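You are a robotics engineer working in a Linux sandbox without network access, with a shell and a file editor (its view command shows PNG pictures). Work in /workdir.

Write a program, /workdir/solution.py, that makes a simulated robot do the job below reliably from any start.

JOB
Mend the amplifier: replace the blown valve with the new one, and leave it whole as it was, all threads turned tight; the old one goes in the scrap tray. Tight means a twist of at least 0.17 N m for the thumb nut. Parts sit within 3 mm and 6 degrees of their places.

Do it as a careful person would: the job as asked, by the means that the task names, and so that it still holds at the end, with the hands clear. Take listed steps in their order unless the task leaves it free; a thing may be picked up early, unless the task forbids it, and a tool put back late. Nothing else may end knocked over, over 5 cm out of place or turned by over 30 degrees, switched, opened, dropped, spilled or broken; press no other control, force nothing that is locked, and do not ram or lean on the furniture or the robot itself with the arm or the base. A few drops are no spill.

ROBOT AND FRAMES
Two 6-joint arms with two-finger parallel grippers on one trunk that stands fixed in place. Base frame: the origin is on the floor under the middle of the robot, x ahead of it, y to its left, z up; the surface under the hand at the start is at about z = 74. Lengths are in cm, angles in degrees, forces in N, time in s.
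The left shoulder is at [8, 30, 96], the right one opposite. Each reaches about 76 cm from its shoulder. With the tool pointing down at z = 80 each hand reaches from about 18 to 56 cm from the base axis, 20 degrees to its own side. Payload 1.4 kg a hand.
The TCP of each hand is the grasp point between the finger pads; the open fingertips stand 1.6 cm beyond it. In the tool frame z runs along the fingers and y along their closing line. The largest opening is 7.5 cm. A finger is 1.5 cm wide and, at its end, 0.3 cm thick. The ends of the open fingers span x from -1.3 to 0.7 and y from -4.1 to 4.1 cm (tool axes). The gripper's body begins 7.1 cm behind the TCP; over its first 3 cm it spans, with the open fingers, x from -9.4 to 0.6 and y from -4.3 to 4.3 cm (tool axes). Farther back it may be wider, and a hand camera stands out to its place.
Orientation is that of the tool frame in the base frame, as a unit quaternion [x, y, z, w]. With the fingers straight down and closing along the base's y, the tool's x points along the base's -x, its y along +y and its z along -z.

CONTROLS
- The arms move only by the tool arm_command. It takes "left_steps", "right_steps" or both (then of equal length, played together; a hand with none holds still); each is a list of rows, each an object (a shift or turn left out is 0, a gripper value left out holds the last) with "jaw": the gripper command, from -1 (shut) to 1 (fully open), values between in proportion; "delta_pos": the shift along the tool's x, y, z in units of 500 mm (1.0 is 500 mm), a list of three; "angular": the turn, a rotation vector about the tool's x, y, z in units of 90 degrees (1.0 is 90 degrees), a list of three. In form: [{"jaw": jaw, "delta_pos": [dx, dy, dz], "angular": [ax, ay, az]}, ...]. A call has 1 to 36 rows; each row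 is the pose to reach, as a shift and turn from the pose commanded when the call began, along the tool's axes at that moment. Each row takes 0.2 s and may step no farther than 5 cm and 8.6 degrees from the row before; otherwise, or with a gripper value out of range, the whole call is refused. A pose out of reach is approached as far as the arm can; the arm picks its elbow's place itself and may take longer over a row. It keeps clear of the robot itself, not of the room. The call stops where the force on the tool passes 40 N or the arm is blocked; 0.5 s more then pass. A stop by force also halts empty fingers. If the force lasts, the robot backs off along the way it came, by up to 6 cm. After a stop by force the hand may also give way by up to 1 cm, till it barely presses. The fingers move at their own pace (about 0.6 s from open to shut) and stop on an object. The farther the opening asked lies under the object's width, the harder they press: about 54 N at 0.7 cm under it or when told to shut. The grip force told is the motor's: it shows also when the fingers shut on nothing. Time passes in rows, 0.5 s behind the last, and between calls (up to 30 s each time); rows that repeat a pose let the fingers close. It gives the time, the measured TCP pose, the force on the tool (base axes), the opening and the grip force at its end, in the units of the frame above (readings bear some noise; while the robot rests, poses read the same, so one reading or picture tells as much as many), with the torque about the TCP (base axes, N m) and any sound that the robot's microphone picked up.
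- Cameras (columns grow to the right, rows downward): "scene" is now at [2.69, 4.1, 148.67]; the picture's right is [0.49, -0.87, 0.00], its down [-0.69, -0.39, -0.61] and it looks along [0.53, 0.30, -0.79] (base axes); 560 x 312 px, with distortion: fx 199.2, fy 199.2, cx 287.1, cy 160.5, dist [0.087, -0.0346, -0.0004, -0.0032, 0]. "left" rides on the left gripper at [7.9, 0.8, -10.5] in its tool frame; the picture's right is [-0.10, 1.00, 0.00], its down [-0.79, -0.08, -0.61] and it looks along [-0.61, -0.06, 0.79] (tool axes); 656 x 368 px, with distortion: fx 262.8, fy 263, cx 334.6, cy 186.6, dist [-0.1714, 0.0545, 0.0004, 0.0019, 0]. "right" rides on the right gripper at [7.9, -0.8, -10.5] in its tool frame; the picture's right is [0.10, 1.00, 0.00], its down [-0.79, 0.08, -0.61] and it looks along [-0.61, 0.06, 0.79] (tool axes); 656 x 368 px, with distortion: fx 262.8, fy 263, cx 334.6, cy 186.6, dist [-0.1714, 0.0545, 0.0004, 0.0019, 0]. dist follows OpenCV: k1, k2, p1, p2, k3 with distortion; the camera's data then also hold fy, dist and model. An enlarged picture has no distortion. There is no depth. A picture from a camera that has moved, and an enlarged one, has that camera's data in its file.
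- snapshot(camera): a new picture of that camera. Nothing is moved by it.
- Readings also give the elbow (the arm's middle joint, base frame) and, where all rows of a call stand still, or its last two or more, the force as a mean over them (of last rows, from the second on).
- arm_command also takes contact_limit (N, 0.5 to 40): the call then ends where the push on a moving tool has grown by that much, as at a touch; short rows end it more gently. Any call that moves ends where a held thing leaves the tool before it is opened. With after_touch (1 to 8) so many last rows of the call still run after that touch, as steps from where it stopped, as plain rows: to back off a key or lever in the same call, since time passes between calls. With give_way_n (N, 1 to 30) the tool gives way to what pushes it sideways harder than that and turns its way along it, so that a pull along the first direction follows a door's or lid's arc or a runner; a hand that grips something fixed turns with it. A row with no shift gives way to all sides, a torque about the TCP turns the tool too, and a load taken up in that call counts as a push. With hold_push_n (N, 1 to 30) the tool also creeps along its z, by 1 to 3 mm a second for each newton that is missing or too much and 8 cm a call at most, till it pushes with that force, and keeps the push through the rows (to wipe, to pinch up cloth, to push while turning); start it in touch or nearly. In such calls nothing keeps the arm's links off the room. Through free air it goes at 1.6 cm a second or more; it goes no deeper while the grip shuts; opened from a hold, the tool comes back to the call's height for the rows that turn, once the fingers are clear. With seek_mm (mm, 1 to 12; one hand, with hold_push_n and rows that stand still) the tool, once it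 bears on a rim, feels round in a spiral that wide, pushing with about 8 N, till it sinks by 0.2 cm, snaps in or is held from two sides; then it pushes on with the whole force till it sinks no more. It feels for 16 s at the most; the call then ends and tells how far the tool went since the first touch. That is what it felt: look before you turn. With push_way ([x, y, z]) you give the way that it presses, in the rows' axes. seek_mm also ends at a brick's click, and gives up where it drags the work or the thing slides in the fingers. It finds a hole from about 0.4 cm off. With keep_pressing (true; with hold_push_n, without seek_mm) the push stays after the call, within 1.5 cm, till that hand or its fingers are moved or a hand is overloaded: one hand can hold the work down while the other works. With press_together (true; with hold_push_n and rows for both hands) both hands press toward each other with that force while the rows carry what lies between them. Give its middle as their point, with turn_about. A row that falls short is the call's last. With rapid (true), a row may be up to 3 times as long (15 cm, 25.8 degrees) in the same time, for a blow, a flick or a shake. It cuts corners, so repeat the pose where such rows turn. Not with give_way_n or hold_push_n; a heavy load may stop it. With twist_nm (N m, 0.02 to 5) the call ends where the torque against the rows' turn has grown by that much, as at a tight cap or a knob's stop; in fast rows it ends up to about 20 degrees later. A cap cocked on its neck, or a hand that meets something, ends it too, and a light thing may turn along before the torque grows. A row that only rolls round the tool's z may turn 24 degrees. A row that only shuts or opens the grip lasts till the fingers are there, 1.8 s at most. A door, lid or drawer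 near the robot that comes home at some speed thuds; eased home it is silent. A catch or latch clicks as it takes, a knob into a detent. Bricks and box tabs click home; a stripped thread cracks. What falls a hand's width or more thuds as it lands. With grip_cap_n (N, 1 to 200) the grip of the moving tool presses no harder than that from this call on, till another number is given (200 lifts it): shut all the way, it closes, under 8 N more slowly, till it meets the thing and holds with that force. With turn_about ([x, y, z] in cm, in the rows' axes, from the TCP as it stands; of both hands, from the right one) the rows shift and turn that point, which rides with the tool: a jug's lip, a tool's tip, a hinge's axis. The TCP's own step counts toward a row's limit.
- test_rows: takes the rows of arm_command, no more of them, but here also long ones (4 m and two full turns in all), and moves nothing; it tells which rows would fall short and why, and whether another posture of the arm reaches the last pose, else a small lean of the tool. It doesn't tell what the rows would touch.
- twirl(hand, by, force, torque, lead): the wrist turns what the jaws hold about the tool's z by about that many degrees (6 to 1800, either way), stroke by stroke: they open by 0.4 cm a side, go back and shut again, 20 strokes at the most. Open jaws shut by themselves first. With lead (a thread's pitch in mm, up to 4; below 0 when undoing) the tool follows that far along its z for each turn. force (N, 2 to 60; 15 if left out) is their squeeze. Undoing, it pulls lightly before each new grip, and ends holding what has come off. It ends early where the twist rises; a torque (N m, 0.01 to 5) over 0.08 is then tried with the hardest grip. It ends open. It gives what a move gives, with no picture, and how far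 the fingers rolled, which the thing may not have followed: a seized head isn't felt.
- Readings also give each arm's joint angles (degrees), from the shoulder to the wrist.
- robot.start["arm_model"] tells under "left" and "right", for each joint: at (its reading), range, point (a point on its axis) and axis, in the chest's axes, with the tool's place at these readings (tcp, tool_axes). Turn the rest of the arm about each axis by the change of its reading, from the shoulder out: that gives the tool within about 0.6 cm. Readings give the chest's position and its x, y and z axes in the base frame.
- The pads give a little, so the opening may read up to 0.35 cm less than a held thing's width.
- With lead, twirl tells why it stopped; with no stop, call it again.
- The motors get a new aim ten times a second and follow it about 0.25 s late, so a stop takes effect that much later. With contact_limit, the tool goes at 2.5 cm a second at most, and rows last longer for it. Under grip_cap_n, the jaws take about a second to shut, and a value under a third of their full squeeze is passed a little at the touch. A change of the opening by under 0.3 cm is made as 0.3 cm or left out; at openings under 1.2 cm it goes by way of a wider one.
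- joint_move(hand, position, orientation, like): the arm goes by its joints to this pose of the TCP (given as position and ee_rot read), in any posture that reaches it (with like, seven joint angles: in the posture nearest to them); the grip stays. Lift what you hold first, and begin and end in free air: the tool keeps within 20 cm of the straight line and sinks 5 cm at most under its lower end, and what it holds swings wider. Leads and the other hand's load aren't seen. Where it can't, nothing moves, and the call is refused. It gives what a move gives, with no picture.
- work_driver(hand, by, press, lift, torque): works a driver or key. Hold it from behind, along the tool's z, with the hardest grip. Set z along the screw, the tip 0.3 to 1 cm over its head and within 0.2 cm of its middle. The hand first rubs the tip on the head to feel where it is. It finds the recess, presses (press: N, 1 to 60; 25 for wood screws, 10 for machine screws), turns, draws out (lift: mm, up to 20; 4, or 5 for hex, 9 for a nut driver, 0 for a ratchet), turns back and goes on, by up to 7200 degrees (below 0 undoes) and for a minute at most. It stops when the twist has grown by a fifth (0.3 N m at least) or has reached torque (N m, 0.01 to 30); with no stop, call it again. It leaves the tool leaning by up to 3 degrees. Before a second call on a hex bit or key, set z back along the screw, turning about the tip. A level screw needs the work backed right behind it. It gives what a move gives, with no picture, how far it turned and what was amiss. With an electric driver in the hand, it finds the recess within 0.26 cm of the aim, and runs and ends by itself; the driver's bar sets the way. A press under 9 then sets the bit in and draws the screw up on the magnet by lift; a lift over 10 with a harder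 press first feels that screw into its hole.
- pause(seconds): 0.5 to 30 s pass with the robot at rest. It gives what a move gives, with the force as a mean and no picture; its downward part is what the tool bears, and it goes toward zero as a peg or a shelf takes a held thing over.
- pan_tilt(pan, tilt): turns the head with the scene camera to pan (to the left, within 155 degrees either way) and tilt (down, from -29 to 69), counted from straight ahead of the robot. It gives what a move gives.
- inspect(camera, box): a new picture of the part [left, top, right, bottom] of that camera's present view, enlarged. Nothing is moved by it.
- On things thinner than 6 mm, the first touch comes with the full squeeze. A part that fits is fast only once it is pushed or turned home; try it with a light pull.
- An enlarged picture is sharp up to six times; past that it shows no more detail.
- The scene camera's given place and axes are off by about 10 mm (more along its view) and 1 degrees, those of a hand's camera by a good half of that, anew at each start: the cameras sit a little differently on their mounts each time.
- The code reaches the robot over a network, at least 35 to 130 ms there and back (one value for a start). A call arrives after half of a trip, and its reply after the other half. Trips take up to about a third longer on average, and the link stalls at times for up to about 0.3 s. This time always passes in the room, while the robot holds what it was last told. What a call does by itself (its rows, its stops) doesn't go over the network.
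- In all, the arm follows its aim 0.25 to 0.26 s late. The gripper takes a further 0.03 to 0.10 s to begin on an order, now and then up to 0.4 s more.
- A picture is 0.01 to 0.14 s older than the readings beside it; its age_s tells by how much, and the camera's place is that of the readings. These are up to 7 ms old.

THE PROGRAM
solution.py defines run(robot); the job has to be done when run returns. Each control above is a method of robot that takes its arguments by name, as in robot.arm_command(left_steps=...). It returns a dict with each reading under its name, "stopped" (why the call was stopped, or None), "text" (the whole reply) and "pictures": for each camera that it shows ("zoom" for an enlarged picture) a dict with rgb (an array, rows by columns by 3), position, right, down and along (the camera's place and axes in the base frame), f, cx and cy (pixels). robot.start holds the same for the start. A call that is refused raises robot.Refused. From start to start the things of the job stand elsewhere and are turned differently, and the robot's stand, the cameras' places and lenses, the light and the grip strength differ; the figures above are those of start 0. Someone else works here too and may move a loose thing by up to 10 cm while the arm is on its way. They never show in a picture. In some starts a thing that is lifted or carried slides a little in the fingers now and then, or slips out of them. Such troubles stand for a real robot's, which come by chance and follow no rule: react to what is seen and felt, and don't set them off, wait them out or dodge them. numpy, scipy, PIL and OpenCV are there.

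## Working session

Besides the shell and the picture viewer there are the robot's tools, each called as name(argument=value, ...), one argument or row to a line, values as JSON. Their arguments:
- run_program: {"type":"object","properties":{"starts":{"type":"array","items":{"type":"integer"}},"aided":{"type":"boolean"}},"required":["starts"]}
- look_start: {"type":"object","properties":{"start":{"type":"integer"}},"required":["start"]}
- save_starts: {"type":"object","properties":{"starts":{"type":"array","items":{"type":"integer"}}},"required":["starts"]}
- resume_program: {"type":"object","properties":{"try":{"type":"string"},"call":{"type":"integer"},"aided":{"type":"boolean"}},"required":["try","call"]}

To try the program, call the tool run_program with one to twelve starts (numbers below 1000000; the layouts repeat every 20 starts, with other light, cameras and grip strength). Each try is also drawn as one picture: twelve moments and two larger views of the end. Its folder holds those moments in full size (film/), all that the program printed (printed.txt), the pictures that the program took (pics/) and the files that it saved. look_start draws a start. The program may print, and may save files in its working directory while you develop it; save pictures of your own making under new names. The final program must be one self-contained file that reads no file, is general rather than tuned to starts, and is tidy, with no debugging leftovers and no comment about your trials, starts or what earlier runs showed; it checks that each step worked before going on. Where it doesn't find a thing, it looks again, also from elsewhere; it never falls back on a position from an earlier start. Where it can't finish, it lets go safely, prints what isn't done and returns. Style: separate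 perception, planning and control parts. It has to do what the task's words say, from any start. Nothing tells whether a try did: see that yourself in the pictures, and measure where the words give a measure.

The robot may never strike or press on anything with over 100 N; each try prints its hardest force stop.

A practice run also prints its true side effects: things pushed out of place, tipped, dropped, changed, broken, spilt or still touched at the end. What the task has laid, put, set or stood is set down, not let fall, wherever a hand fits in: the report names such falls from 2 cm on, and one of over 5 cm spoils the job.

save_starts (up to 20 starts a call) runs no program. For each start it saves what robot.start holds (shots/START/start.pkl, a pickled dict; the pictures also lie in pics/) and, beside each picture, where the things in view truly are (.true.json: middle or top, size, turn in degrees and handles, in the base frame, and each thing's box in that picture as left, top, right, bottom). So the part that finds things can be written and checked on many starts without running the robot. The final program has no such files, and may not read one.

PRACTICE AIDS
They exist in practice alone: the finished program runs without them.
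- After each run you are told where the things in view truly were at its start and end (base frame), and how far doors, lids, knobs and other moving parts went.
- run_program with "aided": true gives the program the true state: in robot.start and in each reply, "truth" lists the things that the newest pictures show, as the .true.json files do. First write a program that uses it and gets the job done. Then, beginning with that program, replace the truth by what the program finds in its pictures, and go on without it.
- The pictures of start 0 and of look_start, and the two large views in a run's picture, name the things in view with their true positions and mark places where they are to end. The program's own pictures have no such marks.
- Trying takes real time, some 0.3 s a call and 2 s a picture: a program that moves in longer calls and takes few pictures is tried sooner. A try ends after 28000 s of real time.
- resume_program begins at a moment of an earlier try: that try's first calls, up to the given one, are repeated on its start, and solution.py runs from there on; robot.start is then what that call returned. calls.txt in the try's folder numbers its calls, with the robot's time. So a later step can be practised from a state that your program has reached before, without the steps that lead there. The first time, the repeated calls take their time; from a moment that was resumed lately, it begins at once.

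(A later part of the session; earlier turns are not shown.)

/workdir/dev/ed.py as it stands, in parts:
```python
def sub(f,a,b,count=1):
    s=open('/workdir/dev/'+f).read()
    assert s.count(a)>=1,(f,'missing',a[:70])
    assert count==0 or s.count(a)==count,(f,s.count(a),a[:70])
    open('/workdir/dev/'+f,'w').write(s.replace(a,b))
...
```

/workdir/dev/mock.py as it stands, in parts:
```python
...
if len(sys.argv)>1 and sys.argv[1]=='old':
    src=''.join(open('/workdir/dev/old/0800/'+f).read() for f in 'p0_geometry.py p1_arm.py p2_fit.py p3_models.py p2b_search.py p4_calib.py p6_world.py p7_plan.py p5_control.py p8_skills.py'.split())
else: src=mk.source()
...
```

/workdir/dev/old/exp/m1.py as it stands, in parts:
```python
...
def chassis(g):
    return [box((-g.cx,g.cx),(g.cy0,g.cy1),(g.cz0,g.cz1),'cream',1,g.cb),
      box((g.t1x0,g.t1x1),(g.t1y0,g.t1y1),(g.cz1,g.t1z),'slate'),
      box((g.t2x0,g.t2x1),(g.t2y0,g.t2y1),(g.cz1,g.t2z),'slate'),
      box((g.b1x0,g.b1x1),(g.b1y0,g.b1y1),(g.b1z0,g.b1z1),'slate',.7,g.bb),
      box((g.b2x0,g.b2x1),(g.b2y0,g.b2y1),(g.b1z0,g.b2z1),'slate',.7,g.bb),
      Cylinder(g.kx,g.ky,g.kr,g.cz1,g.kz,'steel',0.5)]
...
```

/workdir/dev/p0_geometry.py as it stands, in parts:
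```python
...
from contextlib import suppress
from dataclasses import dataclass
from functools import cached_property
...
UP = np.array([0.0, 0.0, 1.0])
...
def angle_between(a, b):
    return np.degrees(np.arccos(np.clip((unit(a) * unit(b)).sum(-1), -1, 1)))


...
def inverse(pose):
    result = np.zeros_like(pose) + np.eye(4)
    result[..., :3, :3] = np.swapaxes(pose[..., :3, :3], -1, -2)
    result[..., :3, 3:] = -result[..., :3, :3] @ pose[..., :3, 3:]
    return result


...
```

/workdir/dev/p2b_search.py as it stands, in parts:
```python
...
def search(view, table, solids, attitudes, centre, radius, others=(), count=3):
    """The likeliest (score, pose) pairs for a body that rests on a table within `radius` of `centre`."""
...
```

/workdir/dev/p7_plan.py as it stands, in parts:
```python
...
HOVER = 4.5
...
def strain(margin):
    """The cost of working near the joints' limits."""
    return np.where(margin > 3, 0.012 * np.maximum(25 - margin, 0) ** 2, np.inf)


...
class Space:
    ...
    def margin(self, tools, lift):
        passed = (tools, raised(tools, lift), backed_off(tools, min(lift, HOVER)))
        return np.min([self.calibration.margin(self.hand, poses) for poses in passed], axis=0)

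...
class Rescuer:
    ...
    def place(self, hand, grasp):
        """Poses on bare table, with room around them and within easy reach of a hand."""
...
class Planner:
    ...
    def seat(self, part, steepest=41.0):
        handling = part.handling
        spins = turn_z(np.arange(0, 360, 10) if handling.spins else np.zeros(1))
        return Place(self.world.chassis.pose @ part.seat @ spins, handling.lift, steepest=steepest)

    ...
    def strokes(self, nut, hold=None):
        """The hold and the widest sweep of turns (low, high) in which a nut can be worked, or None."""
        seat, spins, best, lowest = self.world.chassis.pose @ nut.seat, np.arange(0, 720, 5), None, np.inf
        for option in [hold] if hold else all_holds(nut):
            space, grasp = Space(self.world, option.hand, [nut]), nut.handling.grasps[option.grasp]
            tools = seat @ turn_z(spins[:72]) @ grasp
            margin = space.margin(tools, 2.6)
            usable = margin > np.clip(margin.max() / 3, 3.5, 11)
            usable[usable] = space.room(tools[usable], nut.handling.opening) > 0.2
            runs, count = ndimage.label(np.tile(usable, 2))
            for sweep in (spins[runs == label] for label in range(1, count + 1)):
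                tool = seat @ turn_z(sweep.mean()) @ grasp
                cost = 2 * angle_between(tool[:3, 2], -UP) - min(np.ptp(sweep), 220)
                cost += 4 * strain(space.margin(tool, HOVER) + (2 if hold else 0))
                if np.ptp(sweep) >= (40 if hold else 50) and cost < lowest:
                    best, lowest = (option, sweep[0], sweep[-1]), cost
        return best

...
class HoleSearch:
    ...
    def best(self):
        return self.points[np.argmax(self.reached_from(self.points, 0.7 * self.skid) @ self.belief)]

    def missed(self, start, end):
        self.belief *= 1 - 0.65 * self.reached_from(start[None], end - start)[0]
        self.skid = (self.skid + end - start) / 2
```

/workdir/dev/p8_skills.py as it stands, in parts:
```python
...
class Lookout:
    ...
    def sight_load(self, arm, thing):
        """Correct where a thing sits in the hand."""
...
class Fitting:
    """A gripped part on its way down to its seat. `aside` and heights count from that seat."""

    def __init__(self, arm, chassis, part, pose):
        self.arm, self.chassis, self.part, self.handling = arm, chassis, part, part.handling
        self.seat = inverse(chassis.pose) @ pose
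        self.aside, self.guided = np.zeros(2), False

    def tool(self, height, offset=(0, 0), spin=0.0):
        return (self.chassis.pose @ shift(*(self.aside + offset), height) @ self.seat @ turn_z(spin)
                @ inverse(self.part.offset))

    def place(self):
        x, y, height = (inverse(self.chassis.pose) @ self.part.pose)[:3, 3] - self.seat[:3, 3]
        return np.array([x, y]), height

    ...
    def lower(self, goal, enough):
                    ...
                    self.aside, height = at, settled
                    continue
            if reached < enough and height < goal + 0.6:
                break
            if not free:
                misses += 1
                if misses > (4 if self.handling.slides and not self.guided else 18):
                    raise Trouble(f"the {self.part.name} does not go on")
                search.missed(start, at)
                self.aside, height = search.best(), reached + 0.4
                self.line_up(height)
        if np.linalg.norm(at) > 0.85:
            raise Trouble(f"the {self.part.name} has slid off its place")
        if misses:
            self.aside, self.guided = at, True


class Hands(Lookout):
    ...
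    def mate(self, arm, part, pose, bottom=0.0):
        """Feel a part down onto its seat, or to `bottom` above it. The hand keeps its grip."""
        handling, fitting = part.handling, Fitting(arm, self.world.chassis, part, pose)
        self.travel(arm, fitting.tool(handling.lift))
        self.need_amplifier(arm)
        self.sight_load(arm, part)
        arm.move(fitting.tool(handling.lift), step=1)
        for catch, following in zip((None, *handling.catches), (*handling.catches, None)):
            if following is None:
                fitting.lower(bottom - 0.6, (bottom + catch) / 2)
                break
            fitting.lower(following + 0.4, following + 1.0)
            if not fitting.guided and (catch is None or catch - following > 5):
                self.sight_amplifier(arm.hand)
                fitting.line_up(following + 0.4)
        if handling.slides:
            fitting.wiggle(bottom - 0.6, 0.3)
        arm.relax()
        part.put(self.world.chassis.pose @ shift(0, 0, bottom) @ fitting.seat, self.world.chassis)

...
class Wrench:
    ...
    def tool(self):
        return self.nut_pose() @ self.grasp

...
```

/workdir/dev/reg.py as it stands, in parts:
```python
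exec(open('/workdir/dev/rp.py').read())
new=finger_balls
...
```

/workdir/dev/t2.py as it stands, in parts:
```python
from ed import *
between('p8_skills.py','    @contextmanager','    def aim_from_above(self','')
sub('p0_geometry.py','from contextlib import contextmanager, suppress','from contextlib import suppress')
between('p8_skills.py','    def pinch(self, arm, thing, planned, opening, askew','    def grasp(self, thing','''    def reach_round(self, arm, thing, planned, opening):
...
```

```bash
cd /workdir/dev && python3 - <<'E'
import sys; sys.path.insert(0,'/workdir/dev')
from ed import *
sub('p0_geometry.py','from dataclasses import dataclass','from dataclasses import dataclass, replace')
sub('p7_plan.py','''                cost = 2 * angle_between(tool[:3, 2], -UP) - min(np.ptp(sweep), 220)
                cost += 4 * strain(space.margin(tool, HOVER) + (2 if hold else 0))
                if np.ptp(sweep) >= (40 if hold else 50) and cost < lowest:''','''                cost = 2 * angle_between(tool[:3, 2], -UP) + 4 * strain(space.margin(tool, HOVER))
                cost -= min(np.ptp(sweep), 220)
                if np.ptp(sweep) >= 50 and cost < lowest:''')
sub('p8_skills.py','''    """A gripped part on its way down to its seat. `aside` and heights count from that seat."""

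    def __init__(self, arm, chassis, part, pose):
        self.arm, self.chassis, self.part, self.handling = arm, chassis, part, part.handling
        self.seat = inverse(chassis.pose) @ pose
''','''    """A gripped part on its way down to its seat. `aside` and heights count from that seat."""

    def __init__(self, lookout, arm, part, pose):
        self.lookout, self.arm, self.part = lookout, arm, part
        self.chassis, self.handling = lookout.world.chassis, part.handling
        self.seat = inverse(self.chassis.pose) @ pose
''')
sub('p8_skills.py','''                search.missed(start, at)
                self.aside, height = search.best(), reached + 0.4
''','''                search.missed(start, at)
                if misses % 5 == 0:
                    self.lookout.sight_load(self.arm, self.part)
                self.aside, height = search.best(), self.place()[1] + 0.4
''')
sub('p8_skills.py','Fitting(arm, self.world.chassis, part, pose)','Fitting(self, arm, part, pose)')
E
sed -n 80,140p hooks.py; cat reg.py; cat x_drop.py
```

```text
for n in 'transfer strokes pressing allot_spots rescue'.split(): traced(Planner, n, False)
for n in 'is_tight comes_off'.split(): traced(Wrench, n, False)
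traced(HoleSearch, 'missed', False)
def _fitting(name):
    f = getattr(Fitting, name)
    def g(self, *a):
        f(self, *a); note(name, brief(a), '->', np.r_[self.place()[0], self.place()[1]], 'F', self.arm.reading('contact_force'), [(t['centre'], t['tilt']) for t in truth_of(self.part.name) if np.linalg.norm(self.part.middle() - t['centre']) < 4])
    setattr(Fitting, name, g)
for n in ('wiggle', 'lower'): _fitting(n)
_rc = Repair.raise_clear
def _raised(self, arm, thing, tool, height):
    lags = []; move = arm.move
    def m(pose, **k): move(pose, **k); lags.append(pose[2, 3] - arm.pose[2, 3])
    arm.move = m
    try: _rc(self, arm, thing, tool, height)
    finally: del arm.move; note('raise_clear', thing.name, height, 'lags', np.array(lags))
Repair.raise_clear = _raised
_close = Arm.close
def _closed(self, force):
    _close(self, force); note('close', force, 'width %.2f grip %.1f' % (self.opening, self.reading('gripper_force')))
Arm.close = _closed
_push = Arm.push
def _pushed(self, pose, point, force):
    _push(self, pose, point, force); note('push', force, 'moved', tw(inverse(pose) @ self.pose)[3:], self.pose[:3, 3] - pose[:3, 3], 'F', self.reading('contact_force'))
Arm.push = _pushed
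_stroke = Wrench.stroke
def _stroked(self, *a, **k):
    e = apply(self.arm.pose, PINCH) - apply(self.tool(), PINCH)
    r = _stroke(self, *a, **k); note('stroke', brief(a), 'off', e, 'w %.2f tz %.2f' % (self.arm.opening, self.arm.reading('torque')[2]), [(t['centre'][2], t['yaw'], t['tilt']) for t in truth_of('thumb nut') if np.linalg.norm(self.nut.middle() - t['centre']) < 3], 'h %.2f' % self.height); return r
Wrench.stroke = _stroked
_bias = Repair.learn_bias
def _biased(self, arm, part):
    _bias(self, arm, part); note('bias', tw(part.bias), versus(part))
Repair.learn_bias = _biased
_init = Trouble.__init__
def _troubled(self, *a):
    _init(self, *a); note('!! TROUBLE', *a)
Trouble.__init__ = _troubled
def everything(W): return [W.chassis, *W.covers, W.old_valve, W.new_valve, W.tray, W.stand]
def get_state(J, table=True):
    W, g = J.world, J.rig; T = everything(W)
    def who(c): return c.hand if isinstance(c, Arm) else 'chassis' if c is W.chassis else None if c is None else 'cal'
    import copy
    return dict(cal=copy.deepcopy(g.calibration.__dict__), aims={h: (a.aim, a.droop) for h, a in g.arms.items()},
        things=[({k: v for k, v in t.__dict__.items() if k in ('known', 'offset', 'grasp', 'bias')}, who(t.carrier), t in W.things) for t in T],
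        cage=int(W.cage.handling is CAGE_HANDLINGS[1]), uncluttered=W.uncluttered.copy() if table else None, spots={T.index(t): p for t, p in J.planner.spots.items()}, holds={T.index(t): (h.hand, int(h.grasp)) for t, h in J.holds.items()},
        table={k: getattr(W.table, k).astype(np.uint8) for k in ('bare', 'beyond', 'tops', 'bound', 'heights', 'inland') if hasattr(W.table, k)} if table else None,
        lenses={k: {a: (b if a != 'rgb' else b.shape) for a, b in v.items()} for k, v in g.lenses.items()})
def set_state(J, d):
    W, g = J.world, J.rig; T = everything(W); g.calibration.__dict__.update(d['cal'])
    for h, a in g.arms.items(): a.aim, a.droop = d['aims'][h]
    for t, (v, c, present) in zip(T, d['things']):
        t.__dict__.update(v); t.carrier = {'chassis': W.chassis, 'cal': g.calibration, None: None, **g.arms}[c]
    W.things = [t for t, x in zip(T, d['things']) if x[2]]
    J.planner.spots = {T[i]: p for i, p in d['spots'].items()}; J.holds = {T[i]: Hold(*h) for i, h in d['holds'].items()}
    g.lenses = {k: {a: (b if a != 'rgb' else np.zeros(b, np.uint8)) for a, b in v.items()} for k, v in d['lenses'].items()}
    W.cage.handling = CAGE_HANDLINGS[d.get('cage', 0)]
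    if d.get('uncluttered') is not None: W.uncluttered = d['uncluttered']
    if d['table']:
        for k, v in d['table'].items(): setattr(W.table, k, v.astype(bool if k in ('bare', 'beyond') else float))
        if 'heights' in d['table']:
exec(open('/workdir/dev/rp.py').read())
new=finger_balls
def old(o): return new(o)[:-4]
def b(p): return '%s/%.0f'%('>'.join('%s%d'%(h.hand[0],h.grasp) for h in p.holds),p.cost) if p else 'None'
for run in sys.argv[1:]:
    L,V,S=log(run)
    for TRUNK in ([box((-10, 16.3), (-38, 38), (70, 92), "black", 0)],[box((-10, 17.2), (-38, 38), (70, 92), "black", 0)]):
        J,w=at(run,S[1][1]); P,W=J.planner,J.world; out=[]
        for st in sorted(S):
            set_state(J,S[st][2])
            if st in (1,2): s=P.strokes(W.nuts[st-1]); out.append('%d'%(s[2]-s[1]) if s else 'None')
            if st in (3,4,5): t=W.covers[st-1]; out.append(b(P.transfer(t,P.spot(t))) if P.spot(t) else '-')
            if st==6: out.append(b(P.transfer(W.old_valve,P.in_tray())))
            if st==7: out.append(b(P.transfer(W.new_valve,P.socket())))
            if st in (8,9,10): t=W.covers[12-st]; out.append(b(P.transfer(t,P.seat(t))))
            if st in (11,12): t=W.nuts[12-st]; out.append(b(P.transfer(t,P.seat(t))))
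        print(run[-3:],' '.join(out),flush=True)
    _cache.clear()
def _exp(self, nut):
    self.unscrew(nut); rng = np.random.default_rng(int(self.world.chassis.pose[0, 3] * 10))
    for k in range(4):
        arm = nut.carrier; self.planner.allot_spots(); pose = self.planner.spots[self.world.cage]
        if k < 3:
            cands = [raised(pose, (6, 9, 14)[k]) @ turn_z(a) @ turn_y(b) @ inverse(nut.offset) for a in range(0, 360, 15) for b in ((35, -35, 30, -30) if k % 2 == 0 else (15, -15))]
        else:
            d = unit(pose[:3, 3] - nut.seat[:3, 3] - self.world.chassis.pose[:3, 3]) * [1, 1, 0]
            cands = [shift(unit(d) * r + 4 * UP) @ self.world.chassis.pose @ nut.seat @ turn_z(a) @ turn_y(b) @ inverse(nut.offset) for a in range(0, 360, 15) for b in (10, -10) for r in (3, 5, 7)]
        cands = [c for c in cands if self.calibration.margin(arm.hand, c) > 8 and Space(self.world, arm.hand).room(c[None], 5)[0] > 1.5]
        self.travel(arm, cands[rng.integers(len(cands))]); arm.open(5); note('== DROP', k)
        self.rig.call('pause', seconds=2)
        for attempt in range(4):
            try:
                self.recover(nut); note('found', versus(nut)); self.bring(nut, lambda: self.planner.seat(nut)); self.sight_load(nut.carrier, nut); note('== GOT', k); break
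            except Trouble: pass
        else: raise Enough()
    raise Enough()
Repair.take_off = _exp
```

```bash
cd /workdir && for d in runs/03[0-9]_start* runs/04[0-6]_start*; do [ -f $d/trace.txt ] || continue; if grep -q "held thing left" $d/trace.txt; then n=$(grep -n "stopped:.*held thing left" $d/trace.txt | head -1 | cut -d: -f1); ctx=$(head -$n $d/trace.txt | grep -E "^ *[0-9]+ +[0-9.]+ (take_off|scrap|fit_part|fit_nut|stand_up)\(" | tail -1 | awk '{$1="";$2="";print}'); last=$(head -$((n-1)) $d/trace.txt | tail -1 | awk '{$1="";$2="";print}' | cut -c1-45); echo "$(basename $d) |$ctx |$last | $(tail -1 $d/printed.txt | cut -c1-50)"; fi; done; ls runs | cut -c1-3 | uniq -c | tail -18 | tr '\n' ' '
```

```text
033_start52 |  fit_nut(thumb nut) |  mate(left, thumb nut, @[42.1 20.6 89.9], 0. | undone: ['tightening a thumb nut', 'checking the a
035_start83 |  fit_part(new valve) |  sight_load(right, new valve) -> new valve a | undone: [] time 995.0
035_start85 |  take_off(guard cage) |  lift(left, guard cage) | undone: ['fitting the keeper bar', 'fitting the gu
035_start99 |  take_off(thumb nut) |  stroke (475,30) off [-0.01 -0.02 0.02] w 2. | undone: [] time 1083.6
036_start104 |  take_off(valve shield) |  find_in(view338, amplifier) -> cpu 4.9 | enough
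036_start116 |  take_off(thumb nut) |  stroke (530,30) off [-0.03 -0.05 0.08] w 2. | enough
038_start121 |  fit_part(guard cage) |  lift(left, guard cage) | undone: ['fitting the guard cage', 'tightening a t
038_start122 |  take_off(valve shield) |  lift(left, valve shield) | undone: [] time 1160.2
040_start136 |  fit_nut(thumb nut) |  lift(left, thumb nut) | undone: [] time 1060.3
041_start145 |  take_off(guard cage) |  set_down(left, guard cage, @[32. 27. 74.4]) | undone: ['picking up the guard cage', 'taking off 
045_start185 |  fit_part(new valve) |  close 25 width 2.81 grip 24.2 | undone: [] time 1256.3
046_start204 |  take_off(thumb nut) |  transfer(thumb nut, .) -> r5 cost 0.9 | enough
      1 029       1 030       4 031       4 032       8 033       8 034       8 035       8 036       1 037      10 038       1 039      12 040      12 041      12 042       1 043       1 044      12 045      12 046 
```

```bash
cd /workdir && cat dev/p2b_search.py; cat dev/x_fall.py
```

```text
# =============================================================================
# Perception: finding things on the table by their colours
# =============================================================================

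def table_grid(centre, half, cell, height=TABLE):
    steps = np.arange(-round(half / cell), round(half / cell) + 1) * cell
    return np.stack(np.broadcast_arrays(centre[0] + steps[:, None], centre[1] + steps, height), -1)


def shade_and_tint(rgb, table_colour):
    """Brightness and hue of colours, measured against the table's."""
    ratio = np.asarray(rgb, float) / table_colour
    mean = ratio.mean(-1, keepdims=True)
    return np.log(mean[..., 0] + 0.1), (ratio - mean) / (mean + 0.15)


def likeness(shade, tint, name):
    own_shade, own_tint = shade_and_tint(COLOURS[name], COLOURS["table"])
    strength = np.linalg.norm(own_tint)
    spread_shade, spread_tint = 0.2 + 0.25 * strength + 0.06 * abs(own_shade), 0.09 + 0.22 * strength
    square = ((shade - own_shade) / spread_shade) ** 2 + ((tint - own_tint) ** 2).sum(-1) / spread_tint ** 2
    return np.exp(-0.5 * square)


def commonest_grey(rgb):
    rgb = rgb[(np.abs(warmth(rgb)) < 0.3) & (rgb.mean(1) > 45)]
    if len(rgb) < 20:
        return np.array(COLOURS["table"], float)
    some = rgb[::len(rgb) // 600 + 1]
    shade, tint = shade_and_tint(some, np.median(rgb, axis=0))
    traits = np.column_stack([shade / 0.12, tint / 0.025])
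    near = cdist(traits, traits) < 1
    return some[near[near.sum(1).argmax()]].mean(0)


def search(view, table, solids, attitudes, centre, radius, others=(), count=3):
    """The likeliest (score, pose) pairs for a body that rests on a table within `radius` of `centre`."""
    corners = apply(attitudes, corners_of(solids))
    extent, height = np.linalg.norm(corners[..., :2], axis=-1).max(), corners[..., 2].max() / 2
    cell = extent / 13
    half = extent + 1.2 * height + 3 * cell
    places = table_grid(centre, radius, cell)
    pattern = view.project(table_grid(centre, half, cell, TABLE + height))[0]
    ground = table_grid(centre, cell * (len(places) // 2 + len(pattern) // 2), cell, TABLE + height)
    pixels, depth = view.project(ground)
    hidden = view.cast(pixels.reshape(-1, 2), others)[0].reshape(depth.shape) < depth + 2 * height
    known = view.contains(pixels) & (depth > 2) & ~hidden
    blur = round(max(0.5, 0.35 * cell * view.f / max(np.median(depth), 2)), 1)
    shade, tint = shade_and_tint(view.colours(pixels, blur), table.colour_in(view))
    bare = likeness(shade, tint, "table")
    evidence = {solid.colour: known * (likeness(shade, tint, solid.colour) - 0.5 * bare)
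                for solid in solids if solid.weight}
    evidence["table"] = known * (bare - 0.5)
    scores = []
    for attitude in attitudes:
        names = view.cast(pattern.reshape(-1, 2), [(shift(*centre[:2], TABLE) @ attitude, solids)])[1]
        names = names.reshape(pattern.shape[:2])
        masks = {name: names == name for name in evidence}
        masks["table"] = ndimage.binary_dilation(names != "table", iterations=3) & masks["table"]
        weights = {name: np.sqrt(mask.sum()) for name, mask in masks.items()}
        scores.append(sum(cv2.matchTemplate(evidence[name].astype(np.float32), mask.astype(np.float32), cv2.TM_CCORR)
                          / max(weights[name], 1) for name, mask in masks.items()) / sum(weights.values()))
    scores, found = np.where(table.lookup(table.beyond, places, False), -1, scores), []
    for _ in range(count):
        best, row, column = np.unravel_index(scores.argmax(), scores.shape)
        found.append((scores[best, row, column], shift(places[row, column]) @ attitudes[best]))
        alike = np.einsum("nij,ij->n", attitudes[:, :3, :3], attitudes[best, :3, :3]) > 2
        scores[alike[:, None, None] & (np.linalg.norm(places - places[row, column], axis=-1) < extent / 2)] = -1
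    return found


def scan(view, table, solids, attitudes, others, count):
    """Like `search`, over all of the work area that the view shows."""
    pitch = 0.4 * max(view.pose[2, 3] - TABLE, 28)
    centres = table_grid((47, 0), 70, pitch).reshape(-1, 3) + [pitch / 2, pitch / 2, 0]
    pixels, depth = view.project(centres)
    centres = centres[view.contains(pixels, -30) & (depth > 2) & (np.abs(centres[:, :2] - (50, 0)) < (45, 68)).all(1)]
    rough = [hit for centre in centres
             for hit in search(view, table, solids, attitudes, centre, 0.55 * pitch, others, 2)]
    found = []
    for _, guess in sorted(rough, key=lambda hit: -hit[0])[:2 * count]:
        score, pose = search(view, table, solids, attitudes, guess[:3, 3], 4, others, 1)[0]
        if all((np.array(gap(pose, other)) > (2.5, 40)).any() for _, other in found):
            found.append((score, pose))
    return sorted(found, key=lambda hit: -hit[0])[:count]


class TableMap:
    """Where the table is bare, and how high unknown things on it can be."""

    CELL, HIGHEST = 0.5, 30

    def __init__(self):
        self.points = table_grid((50, 0), 80, self.CELL)[70:270]
        self.bare = np.zeros(self.points.shape[:2], bool)
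        self.beyond = np.zeros(self.bare.shape, bool)
        self.explained = np.zeros(self.bare.shape, bool)
        self.inland = np.zeros(self.bare.shape)
        self.tops = np.zeros(self.bare.shape)
        self.bound = np.full(self.bare.shape, float(self.HIGHEST))
        self.distances = np.full((*self.bare.shape, self.HIGHEST + 6), 99.0)

    def lookup(self, values, points, outside):
        """The values of the cells under base-frame points."""
        index = np.rint((points[..., :2] - self.points[0, 0, :2]) / self.CELL).astype(int)
        inside = ((index >= 0) & (index < self.bare.shape)).all(-1)
        index = np.where(inside[..., None], index, 0)
        if values.ndim == 3:
            layer = np.clip(np.rint(points[..., 2] - TABLE), 0, values.shape[2] - 1).astype(int)
            return np.where(inside, values[index[..., 0], index[..., 1], layer], outside)
        return np.where(inside, values[index[..., 0], index[..., 1]], outside)

    def colour_in(self, view):
        """The colour that a view shows the table in."""
        if view.table_colour is None:
            points = self.points[self.bare] if self.bare.any() else table_grid((50, 0), 26, 1)
            pixels, depth = view.project(points.reshape(-1, 3)[:30000])
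            view.table_colour = commonest_grey(view.colours(pixels[None], 1.5)[0][view.contains(pixels) & (depth > 2)])
        return view.table_colour

    def update(self, view, table_colour, things, hands):
        """Take in a view that shows the (pose, solids) pairs of known things and of the hands."""
        pixels, depth = view.project(self.points)
        seen = view.contains(pixels, 2) & (depth > 2) & (np.linalg.norm(self.points - view.pose[:3, 3], axis=-1) < 130)
        known, own = np.zeros_like(seen), np.zeros_like(seen)
        known[seen] = view.cast(pixels[seen], things)[0] < np.inf
        own[seen] = view.cast(pixels[seen], hands)[0] < np.inf
        blur = round(max(0.7, 0.45 * self.CELL * view.f / np.median(depth[seen])), 1)
        shade, tint = shade_and_tint(view.colours(pixels, blur), table_colour)
        traits = np.dstack([shade, 3 * tint])
        rough = np.linalg.norm(ndimage.morphological_gradient(traits, (3, 3, 1)), axis=-1)
        plain = seen & ~known & ~own & (rough < 0.085) & (np.linalg.norm(tint, axis=-1) < 0.07)
        patches, count = ndimage.label(ndimage.binary_opening(plain, np.ones((3, 3))))
        halo, bare = ndimage.binary_dilation(known, iterations=8), np.zeros_like(seen)
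        for patch in (patches == label for label in np.unique(patches[halo | self.bare]) if label):
            if patch.sum() > 60 and np.linalg.norm(np.median(tint[patch], axis=0)) < 0.03:
                bare |= patch
        bare = ndimage.binary_dilation(bare, np.ones((3, 3)))
        explained = bare | ndimage.binary_dilation(known, iterations=5) | ndimage.binary_dilation(own, iterations=6)
        standing = ndimage.binary_opening(seen & ~explained, np.ones((3, 3)))
        self.bare |= bare
        self.explained |= explained
        eye = view.pose[:3, 3]
        for height in np.arange(0, min(self.HIGHEST, 0.7 * (eye[2] - TABLE))):
            behind = eye + (self.points + height * UP - eye) * (eye[2] - TABLE) / (eye[2] - TABLE - height)
            self.bound[self.lookup(bare, behind, False) & (self.bound > height)] = height
            standing &= ~self.lookup(explained, behind, False)
            self.tops[standing & (self.tops <= height)] = height + 1
        extent = np.zeros(self.bare.shape, np.uint8)
        if self.bare.any():
            cv2.fillConvexPoly(extent, cv2.convexHull(np.argwhere(self.bare)[:, ::-1].astype(np.int32)), 1)
        self.beyond = seen & (extent == 0) & self.bare.any()
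        self.inland = ndimage.distance_transform_edt(extent, self.CELL)
        self.heights = np.minimum(self.bound, self.tops) * (self.inland > 2)
        empty = self.heights[..., None] <= np.arange(self.distances.shape[2])
        if not empty.all():
            self.distances = ndimage.distance_transform_edt(empty, (self.CELL, self.CELL, 1))

    def free(self):
        """For each cell, how far the table is bare around it."""
        return ndimage.distance_transform_edt(self.bare, self.CELL)

    def distance(self, points):
        """How far base-frame points are from unknown things."""
        return self.lookup(self.distances, points, 99.0)
# experiment: open the hand once at a random moment while each big part is carried, then photograph it
_PLAY = Arm.play; FALL = dict(rows=None, done=set(), rng=None)
def _play(self, aims, opening=None, **k):
    W = JOB[0].world; thing = W.load(self)
    if FALL['rng'] is None and thing: FALL['rng'] = np.random.default_rng(int(W.chassis.pose[0, 3] * 1000))
    key = (thing.name if thing else None, bool(W.new_valve.carrier is W.chassis))
    if thing is None or thing in W.nuts or key in FALL['done'] or key[0] not in FALL_PARTS or opening is not None: return _PLAY(self, aims, opening, **k)
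    if FALL['rows'] is None: FALL['rows'] = int(FALL['rng'].integers(4, 12 + thing.handling.lift * 0.8 + 10))
    if FALL['rows'] >= len(aims): FALL['rows'] -= len(aims); return _PLAY(self, aims, opening, **k)
    n = FALL['rows']; FALL['rows'] = None; FALL['done'].add(key)
    if n: _PLAY(self, aims[:n], None, **k)
    note('== DROP', versus(thing))
    _PLAY(self, [self.aim] * 2, min(7.5, self.opening + 1.0)); self.rig.call('pause', seconds=2); _PLAY(self, [self.aim], 0)
    thing.lose()
    J = JOB[0]
    if PHOTO:
        J.back_off(); J.rig.overview(0.0); ts = truth_of(thing.name); note('== LIES', ts)
        if ts:
            c = np.array(ts[0]['centre']); J.rig.picture('scene', c + np.array([[-12, -12, -5], [12, 12, 8], [-12, 12, 8], [12, -12, -5]]))
            for hand in J.hand_views(c, (25, 31, 38), 4.5, 2): J.rig.picture(hand); note('== LIES', truth_of(thing.name))
    raise Trouble('dropped')
Arm.play = _play
FALL_PARTS = ('guard cage', 'keeper bar', 'valve shield', 'blown valve'); PHOTO = True
_attempt = Repair.attempt
def _att(self, step):
    step.vital = False
    ok = _attempt(self, step); note('== RESULT', step.label, ok)
    if not ok and step.thing is not None and self.world.fitted(step.thing): raise Enough()
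    return ok
Repair.attempt = _att
_outlooks = Repair.outlooks
Repair.outlooks = lambda self: itertools.islice(_outlooks(self), 3)
Repair.stand_up = lambda self, part: None
```

```bash
cd /workdir && cat dev/p2_fit.py
```

```text
# =============================================================================
# Perception: solids, pictures, and fitting the first to the second
# =============================================================================

COLOURS = {
    "black": (34, 32, 30), "slate": (55, 54, 54), "cream": (160, 148, 116),
    "brass": (135, 97, 27), "brown": (76, 48, 34), "red": (70, 16, 11),
    "steel": (132, 126, 117), "china": (175, 168, 155), "wood": (169, 130, 81),
    "blue": (46, 74, 120), "glass": (76, 71, 64), "table": (130, 128, 125),
    "knurl": (112, 80, 24), "groove": (58, 50, 42), "maroon": (42, 9, 7),
}


def warmth(rgb):
    """Red against blue, from -1 to 1."""
    return (rgb[..., 0] - rgb[..., 2]) / (rgb[..., 0] + rgb[..., 2] + 12)


def distance_from_faces(heights):
    """Signed distance from a solid, given the heights over its square-set faces."""
    return np.linalg.norm(np.maximum(heights, 0), axis=-1) + np.minimum(heights.max(-1), 0)


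class Hull:
    """A convex solid. `weight` is the trust in its edges; at 0 it only hides things."""

    def __init__(self, corners, colour, weight=1.0, bevel=0.0, creases=True):
        self.colour, self.weight, self.bevel, self.creases = colour, weight, bevel, creases
        self.corners = np.array(corners, float)
        hull = ConvexHull(self.corners)
        planes, self.edges = list(hull.equations), []
        for face, neighbours in enumerate(hull.neighbors):
            for other in neighbours[neighbours > face]:
                n1, n2 = hull.equations[face, :3], hull.equations[other, :3]
                if n1 @ n2 < 0.999999:
                    ends = np.intersect1d(hull.simplices[face], hull.simplices[other])
                    self.edges.append((*self.corners[ends], n1, n2))
                    core = self.corners[ends[0]] - bevel * (n1 + n2)
                    for normal in unit([n1 + n2, 5 * n1 + 2 * n2, 2 * n1 + 5 * n2]) if bevel else ():
                        planes.append(np.r_[normal, -normal @ core - bevel])
        self.planes = np.unique(np.round(planes, 7), axis=0)
        self.faces = np.unique(np.round(hull.equations, 7), axis=0)

    def outline(self, eye, step):
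        """Points and tangents on the edges that face the eye, and which are creases."""
        found = []
        for a, b, n1, n2 in self.edges:
            facing = int(n1 @ (eye - a) > 0) + int(n2 @ (eye - a) > 0)
            length = np.linalg.norm(b - a)
            if facing == 0 or (facing == 2 and not self.creases) or length < 0.5 * step:
                continue
            count = max(1, int(length / step))
            tangent = (b - a) / length
            places = self.bevel + (length - 2 * self.bevel) * (np.arange(count) + 0.5) / count
            points = a + np.outer(places, tangent)
            if self.bevel:
                out = n1 + n2 if facing == 2 else np.cross(tangent, eye - a)
                points = points + self.bevel * (unit(out * (out @ (n1 + n2))) - n1 - n2)
            found.append((points, np.tile(tangent, (count, 1)), np.full(count, facing == 2)))
        return found

    def hit(self, eye, rays):
        """Distance along each ray to the solid, or infinity."""
        height = self.planes[:, :3] @ eye + self.planes[:, 3]
        slope = rays @ self.planes[:, :3].T
        distance = -height / np.where(np.abs(slope) < 1e-9, 1e-9, slope)
        enter = np.where(slope < 0, distance, -np.inf).max(1)
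        leave = np.where(slope >= 0, distance, np.inf).min(1)
        return np.where((enter < leave) & (enter > 0), enter, np.inf)

    def distance(self, points):
        return distance_from_faces(points @ self.faces[:, :3].T + self.faces[:, 3])

    def shifted(self, offset):
        return Hull(self.corners + offset, self.colour, self.weight, self.bevel, self.creases)


class Cylinder:
    """A round solid along z."""

    def __init__(self, x, y, radius, z0, z1, colour, weight=1.0):
        self.centre, self.radius, self.z0, self.z1 = np.array([x, y], float), radius, z0, z1
        self.colour, self.weight = colour, weight
        self.corners = np.array([[x + radius * np.cos(a), y + radius * np.sin(a), z]
                                 for a in np.arange(12) * np.pi / 6 for z in (z0, z1)])

    def outline(self, eye, step):
        found = []
        away = eye[:2] - self.centre
        count = max(10, int(2 * np.pi * self.radius / step))
        angles = np.arange(count) * 2 * np.pi / count
        out = np.column_stack([np.cos(angles), np.sin(angles)])
        near = out @ away > self.radius
        for z, face_seen in ((self.z0, eye[2] < self.z0), (self.z1, eye[2] > self.z1)):
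            keep = near | face_seen
            if self.z1 - self.z0 < 0.02 and not face_seen:
                continue
            points = np.column_stack([self.centre + self.radius * out, np.full(count, z)])
            tangents = np.column_stack([-out[:, 1], out[:, 0], np.zeros(count)])
            crease = near & face_seen & (self.z1 - self.z0 >= 0.02)
            found.append((points[keep], tangents[keep], crease[keep]))
        count = int((self.z1 - self.z0) / step + 0.5)
        if count and np.linalg.norm(away) > self.radius:
            heights = self.z0 + (self.z1 - self.z0) * (np.arange(count) + 0.5) / count
            for side in (-1, 1):
                a = np.arctan2(away[1], away[0]) + side * np.arccos(self.radius / np.linalg.norm(away))
                foot = self.centre + self.radius * np.array([np.cos(a), np.sin(a)])
                found.append((np.column_stack([np.tile(foot, (count, 1)), heights]),
                              np.tile(UP, (count, 1)), np.zeros(count, bool)))
        return found

    def hit(self, eye, rays):
        away = eye[:2] - self.centre
        a = np.maximum((rays[:, :2] ** 2).sum(1), 1e-12)
        b = rays[:, :2] @ away
        square = b * b - a * (away @ away - self.radius ** 2)
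        root = np.sqrt(np.maximum(square, 0))
        rise = np.where(np.abs(rays[:, 2]) < 1e-9, 1e-9, rays[:, 2])
        t0, t1 = (self.z0 - eye[2]) / rise, (self.z1 - eye[2]) / rise
        enter = np.maximum((-b - root) / a, np.minimum(t0, t1))
        leave = np.minimum((-b + root) / a, np.maximum(t0, t1))
        return np.where((square > 0) & (enter < leave) & (enter > 0), enter, np.inf)

    def distance(self, points):
        aside = np.linalg.norm(points[..., :2] - self.centre, axis=-1) - self.radius
        return distance_from_faces(np.stack([aside, self.z0 - points[..., 2], points[..., 2] - self.z1], -1))

    def shifted(self, offset):
        return Cylinder(*(self.centre + offset[:2]), self.radius, self.z0 + offset[2], self.z1 + offset[2],
                        self.colour, self.weight)


class Balls:
    """Balls that together cover something. They hide things but have no edges."""

    colour, weight = "black", 0

    def __init__(self, centres, radii):
        self.corners, self.radii = centres, radii

    def hit(self, eye, rays):
        along = unit(rays) @ (self.corners - eye).T
        through = (((self.corners - eye) ** 2).sum(1) - along ** 2 < self.radii ** 2) & (along > 0)
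        return np.where(through, along - self.radii, np.inf).min(1) / np.linalg.norm(rays, axis=1)

    def distance(self, points):
        return (cdist(points, self.corners) - self.radii).min(1)


def box(xs, ys, zs, colour, weight=1.0, bevel=0.0, creases=True):
    return Hull(list(itertools.product(xs, ys, zs)), colour, weight, bevel, creases)


def disc(x, y, radius, z, colour, weight=1.0):
    """A round mark or the mouth of a hole in a face at height z."""
    return Cylinder(x, y, radius, z - 0.005, z + 0.005, colour, weight)


def corners_of(solids):
    return np.vstack([solid.corners for solid in solids])


def bounding_ball(solids):
    corners = corners_of(solids)
    middle = (corners.min(0) + corners.max(0)) / 2
    return middle, 1.25 * np.linalg.norm(corners - middle, axis=1).max()


def sample(image, pixels):
    """An image's values at a two-dimensional array of pixels."""
    return cv2.remap(np.asarray(image, np.float32), np.float32(pixels), None, cv2.INTER_LINEAR,
                     borderMode=cv2.BORDER_REPLICATE)


def camera_pose(picture):
    """The camera's pose as the robot reports it: x right, y down, z along."""
    return frame(picture["position"], picture["along"], picture["right"])


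class View:
    """A picture without distortion and the pose that its camera is believed to have."""

    def __init__(self, picture, pose=None):
        self.rgb = np.asarray(picture["rgb"], np.float32)
        self.f = float(picture["f"])
        self.centre = np.array([picture["cx"], picture["cy"]], float) - 0.5
        self.size = np.array(self.rgb.shape[1::-1])
        self.reported = camera_pose(picture)
        self.pose = self.reported if pose is None else pose
        self.table_colour, self._blurred = None, {}

    def blurred(self, sigma):
        if sigma not in self._blurred:
            self._blurred[sigma] = cv2.GaussianBlur(self.rgb, (0, 0), sigma)
        return self._blurred[sigma]

    def without_glare(self):
        """The same view, with what is blinding white painted as brass."""
        dulled = copy.copy(self)
        glare = np.clip((self.rgb[..., 1:2] - 180) / 25, 0, 1) * np.clip((self.rgb[..., :1] - 198) / 20, 0, 1)
        dulled.rgb, dulled._blurred = self.rgb + glare * (1.3 * np.float32(COLOURS["brass"]) - self.rgb), {}
        return dulled

    def project(self, points):
        """Pixels and depths of base-frame points."""
        local = apply(inverse(self.pose), points)
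        depth = local[..., 2]
        return self.centre + self.f * local[..., :2] / np.maximum(depth, 0.1)[..., None], depth

    def rays(self, pixels):
        """Base-frame directions through pixels, each of depth 1."""
        flat = (np.asarray(pixels, float) - self.centre) / self.f
        return np.concatenate([flat, np.ones_like(flat[..., :1])], -1) @ self.pose[:3, :3].T

    def on_plane(self, pixels, height):
        """Where the rays through pixels meet a level plane."""
        rays, eye = self.rays(pixels), self.pose[:3, 3]
        return eye + rays * ((height - eye[2]) / np.minimum(rays[..., 2:], -1e-3))

    def contains(self, pixels, margin=0):
        return ((pixels >= margin) & (pixels <= self.size - 1 - margin)).all(-1)

    def colours(self, pixels, sigma=0.7):
        """Colours at a two-dimensional array of pixels."""
        return sample(self.blurred(sigma), pixels)

    def outline(self, pose, solids):
        """A mask of the pixels that a body covers."""
        mask = np.zeros(self.rgb.shape[:2], np.uint8)
        for solid in solids:
            pixels = np.rint(self.project(apply(pose, solid.corners))[0]).astype(np.int32)
            cv2.fillConvexPoly(mask, cv2.convexHull(pixels), 1)
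        return mask > 0

    def cast(self, pixels, bodies):
        """Depth and colour name of what the (pose, solids) pairs show at pixels."""
        rays = self.rays(pixels)
        depth, names = np.full(len(rays), np.inf), np.full(len(rays), "table", dtype=object)
        for pose, solids in bodies:
            eye, local = apply(inverse(pose), self.pose[:3, 3]), rays @ pose[:3, :3]
            middle, radius = bounding_ball(solids)
            near = np.flatnonzero(np.linalg.norm(np.cross(unit(local), middle - eye), axis=1) < radius)
            for solid in solids if len(near) else ():
                distance = solid.hit(eye, local[near])
                nearer = distance < depth[near]
                depth[near[nearer]], names[near[nearer]] = distance[nearer], solid.colour
        return depth, names


class Edges:
    """The edges that a body should show in a view, and those found near them."""

    PEAKS = 4

    def __init__(self, view, pose, solids, others, spacing):
        self.view = view
        eye = apply(inverse(pose), view.pose[:3, 3])
        points, tangents, weights = [np.zeros((0, 3))], [np.zeros((0, 3))], [np.zeros(0)]
        owners, creases = [], [np.zeros(0, bool)]
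        for solid in solids:
            step = spacing * np.linalg.norm(solid.corners.mean(0) - eye) / view.f
            for p, t, crease in solid.outline(eye, step) if solid.weight else ():
                points.append(p)
                tangents.append(t)
                creases.append(crease)
                weights.append(solid.weight * np.where(crease, 0.4, 1.0))
                owners += [solid] * len(p)
        points, tangents, weights, creases = map(np.concatenate, (points, tangents, weights, creases))
        pixels, depth = view.project(apply(pose, points))
        along = view.project(apply(pose, points + 0.01 * tangents))[0] - pixels
        normals = unit(along[:, ::-1] * [1, -1])
        keep = np.flatnonzero((depth > 2) & view.contains(pixels, 3))
        bodies = [(pose, solids)] + list(others)
        sides = [view.cast(pixels[keep] + s * 1.3 * normals[keep], bodies) for s in (-1, 1)]
        (depth0, names0), (depth1, names1) = sides
        slack = 0.15 + 5 * depth[keep] / view.f
        seen = view.cast(pixels[keep], bodies)[0] > depth[keep] - 0.04 - 0.15 * slack
        own = np.array([owners[i].colour for i in keep], dtype=object)
        seen &= ((names0 == own) | (depth0 > depth[keep] - slack))
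        seen &= ((names1 == own) | (depth1 > depth[keep] - slack))
        seen &= (names0 == own) | (names1 == own)
        flush = np.maximum(depth0, depth1) < depth[keep] + slack
        seen &= (names0 != names1) | creases[keep] | ~flush
        keep = keep[seen]
        before, after = (np.array([COLOURS[n] for n in names[seen]], float).reshape(-1, 3)
                         for names in (names0, names1))
        self.points, self.pixels, self.normals = points[keep], pixels[keep], normals[keep]
        self.owners = [owners[i] for i in keep]
        self.own_side = np.where((names1 == own)[seen], 1, -1)
        self.own_warmth = warmth(np.where(self.own_side[:, None] > 0, after, before))
        self.signed = np.abs(np.log(after / before)).max(1, initial=0) > 0.8
        self.contrast = unit(after - before)
        hue = after / after.mean(1, keepdims=True) - before / before.mean(1, keepdims=True)
        self.hue = unit(hue) * (np.linalg.norm(hue, axis=1, keepdims=True) > 0.4)
        self.weights = weights[keep] * np.where((after == before).all(1) & ~creases[keep], 0.5, 1.0)
        to_camera = inverse(view.pose) @ pose
        local = apply(to_camera, self.points)
        pull = np.column_stack([self.normals, -(self.normals * local[:, :2]).sum(1) / local[:, 2]])
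        pull = view.f * pull / local[:, 2:] @ to_camera[:3, :3]
        self.jacobian = np.hstack([pull, np.cross(self.points, pull)])

    def search(self, reach, step):
        """Find the likeliest colour steps within `reach` pixels across each edge."""
        count = int(np.ceil(reach / step)) + 2
        offsets = np.arange(-count, count + 1) * step
        lines = self.pixels[:, None] + offsets[None, :, None] * self.normals[:, None]
        along = (self.normals[:, ::-1] * [1, -1])[:, None]
        sigma = round(0.6 * step, 1)
        colours = sum(self.view.colours(lines + k * step * along, sigma) for k in (-2, -1, 0, 1, 2)) / 5
        slope = colours[:, 2:] - colours[:, :-2]
        expected = np.maximum(np.einsum("nkc,nc->nk", slope, self.contrast), 1.3 * np.einsum("nkc,nc->nk", slope, self.hue))
        strength = np.where(self.signed[:, None], expected, np.linalg.norm(slope, axis=2))
        strength = strength * self.view.contains(lines[:, 1:-1], 1)
        left, middle, right = strength[:, :-2], strength[:, 1:-1], strength[:, 2:]
        relative = np.maximum(middle, 0) / (colours[:, 2:-2].mean(2) + 30)
        quality = np.where((middle > left) & (middle >= right), relative ** 2 / (relative ** 2 + 0.04), 0)
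        tint = warmth(np.where(self.own_side[:, None, None] > 0, colours[:, 4:], colours[:, :-4]))
        quality *= 0.25 + 0.75 * np.exp(-0.5 * ((tint - self.own_warmth[:, None] - 0.03) / 0.22) ** 4)
        fine = 0.5 * (left - right) / np.minimum(left - 2 * middle + right, -1e-6)
        best = np.argsort(-quality, axis=1)[:, :self.PEAKS]
        places = offsets[2:-2] + step * np.clip(fine, -0.5, 0.5)
        self.places = np.take_along_axis(places, best, 1)
        self.quality = np.take_along_axis(quality, best, 1)


class Fit:
    """A body's fitted pose, its base-frame covariance, and how well pictures bear it out."""

    def __init__(self, pose, covariance=None, support=0.0, amount=0.0, score=-np.inf):
        self.pose, self.covariance = pose, covariance
        self.support, self.amount, self.score = support, amount, score


class EdgeMatch:
    """The linearised problem of laying predicted edges on found ones."""

    FLOOR = 0.12
    SHARED = 0.15

    def __init__(self, edges, scales, prior, offset):
        self.jacobian = np.vstack([e.jacobian / s for e, s in zip(edges, scales)])
        self.places = np.vstack([e.places / s for e, s in zip(edges, scales)])
        self.quality = np.vstack([e.quality for e in edges])
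        self.weights = np.concatenate([e.weights for e in edges])
        self.prior, self.stiffness, self.offset = prior, np.linalg.inv(prior), offset

    def match(self, twist, sigma):
        miss = self.places - (self.jacobian @ twist)[:, None]
        return self.quality * np.exp(-0.5 * (miss / sigma) ** 2)

    def score(self, twist):
        total = twist + self.offset
        seen = self.weights @ np.log((self.FLOOR + self.match(twist, 1.0).max(1)) / (self.FLOOR + 0.2))
        return self.SHARED * seen - 0.5 * total @ self.stiffness @ total

    def refine(self, twist, sigmas):
        for sigma in sigmas:
            match = self.match(twist, sigma) ** 1.5
            share = match / (self.FLOOR + match.sum(1, keepdims=True))
            weighted = self.jacobian.T * (self.SHARED * self.weights / min(sigma, 0.6) ** 2)
            self.information = (weighted * share.sum(1)) @ self.jacobian
            twist = np.linalg.solve(self.information + self.stiffness,
                                    weighted @ (share * self.places).sum(1) - self.stiffness @ self.offset)
        return twist

    def result(self, pose, twist):
        amount = self.weights @ (self.match(twist, 1.2).max(1) > 0.15)
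        posterior = adjoint(pose) @ np.linalg.inv(self.information + self.stiffness) @ adjoint(pose).T
        return Fit(pose, posterior, amount / self.weights.sum(), amount, self.score(twist))

    def distinct(self, twists, count):
        chosen = []
        for twist in twists:
            if all(np.abs(self.jacobian @ (twist - other)).mean() > 1.2 for other in chosen):
                chosen.append(twist)
            if len(chosen) == count:
                break
        return chosen

    def candidates(self, count=3000):
        """A few different twists that score well, the best first."""
        random = np.random.default_rng(0)
        draws = random.standard_normal((count, 6)) @ np.linalg.cholesky(self.prior).T - self.offset
        draws[0] = 0
        grid = np.arange(-40, 41)
        near = self.quality[:, :, None] * np.exp(-0.5 * ((self.places[:, :, None] - grid) / 2.0) ** 2)
        table = (np.log(self.FLOOR + near.max(1)) * self.weights[:, None]).astype(np.float32)
        moves = (draws @ self.jacobian.T).astype(np.float32)
        scores = table[np.arange(len(table)), np.clip(np.rint(moves), -40, 40).astype(int) + 40].sum(1)
        guesses = self.distinct(draws[np.argsort(-scores)[:400]], 14)
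        refined = [self.refine(guess, (3, 2.5, 2, 2, 1.5, 1.2, 1)) for guess in guesses]
        return self.distinct(sorted(refined, key=self.score, reverse=True), 4)


def fit_body(views, pose, solids, covariance, others=(), spacing=6, enough=0.85):
    """Move a body from `pose`, within a base-frame covariance, onto its edges in the views."""
    prior = adjoint(inverse(pose)) @ covariance @ adjoint(inverse(pose)).T + 1e-10 * np.eye(6)

    def pose_problem(current, limit):
        edges = [Edges(view, current, solids, others, spacing * (1 if limit < 10 else 1.4)) for view in views]
        edges = [e for e in edges if len(e.points) >= 6]
        if not edges:
            return None, 0
        reaches = [3 * np.sqrt(np.percentile(((e.jacobian @ prior) * e.jacobian).sum(1), 80)) + 3
                   for e in edges]
        reaches = [max(4.0, min(r, limit * r / max(reaches))) for r in reaches]
        scales = [max(1.0, r / 24) for r in reaches]
        for e, reach, scale in zip(edges, reaches, scales):
            e.search(reach, scale)
        return EdgeMatch(edges, scales, prior, to_twist(inverse(pose) @ current)), max(reaches)

    def settle(current, reach):
        for _ in range(7):
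            problem, reach = pose_problem(current, reach / 2.2)
            if problem is None:
                return Fit(pose)
            if reach > 4:
                schedules = ((5, 4, 3, 2.5, 2, 1.5, 1.2, 1, 1), (2, 1.5, 1.2, 1, 1), (1, 1, 1))
            else:
                schedules = ((1.5, 1.2, 1, 0.8, 0.8, 0.8),)
            twist = max((problem.refine(np.zeros(6), s) for s in schedules), key=problem.score)
            current = current @ from_twist(twist)
            if reach <= 4 and np.abs(problem.jacobian @ twist).mean() < 0.3:
                break
        return problem.result(current, twist)

    best = Fit(pose)
    first, first_reach = pose_problem(pose, np.inf)
    for guess in first.candidates() if first else ():
        fit = settle(pose @ from_twist(guess), first_reach)
        if fit.score > best.score:
            best = fit
        if best.support >= enough:
            break
    return best
```

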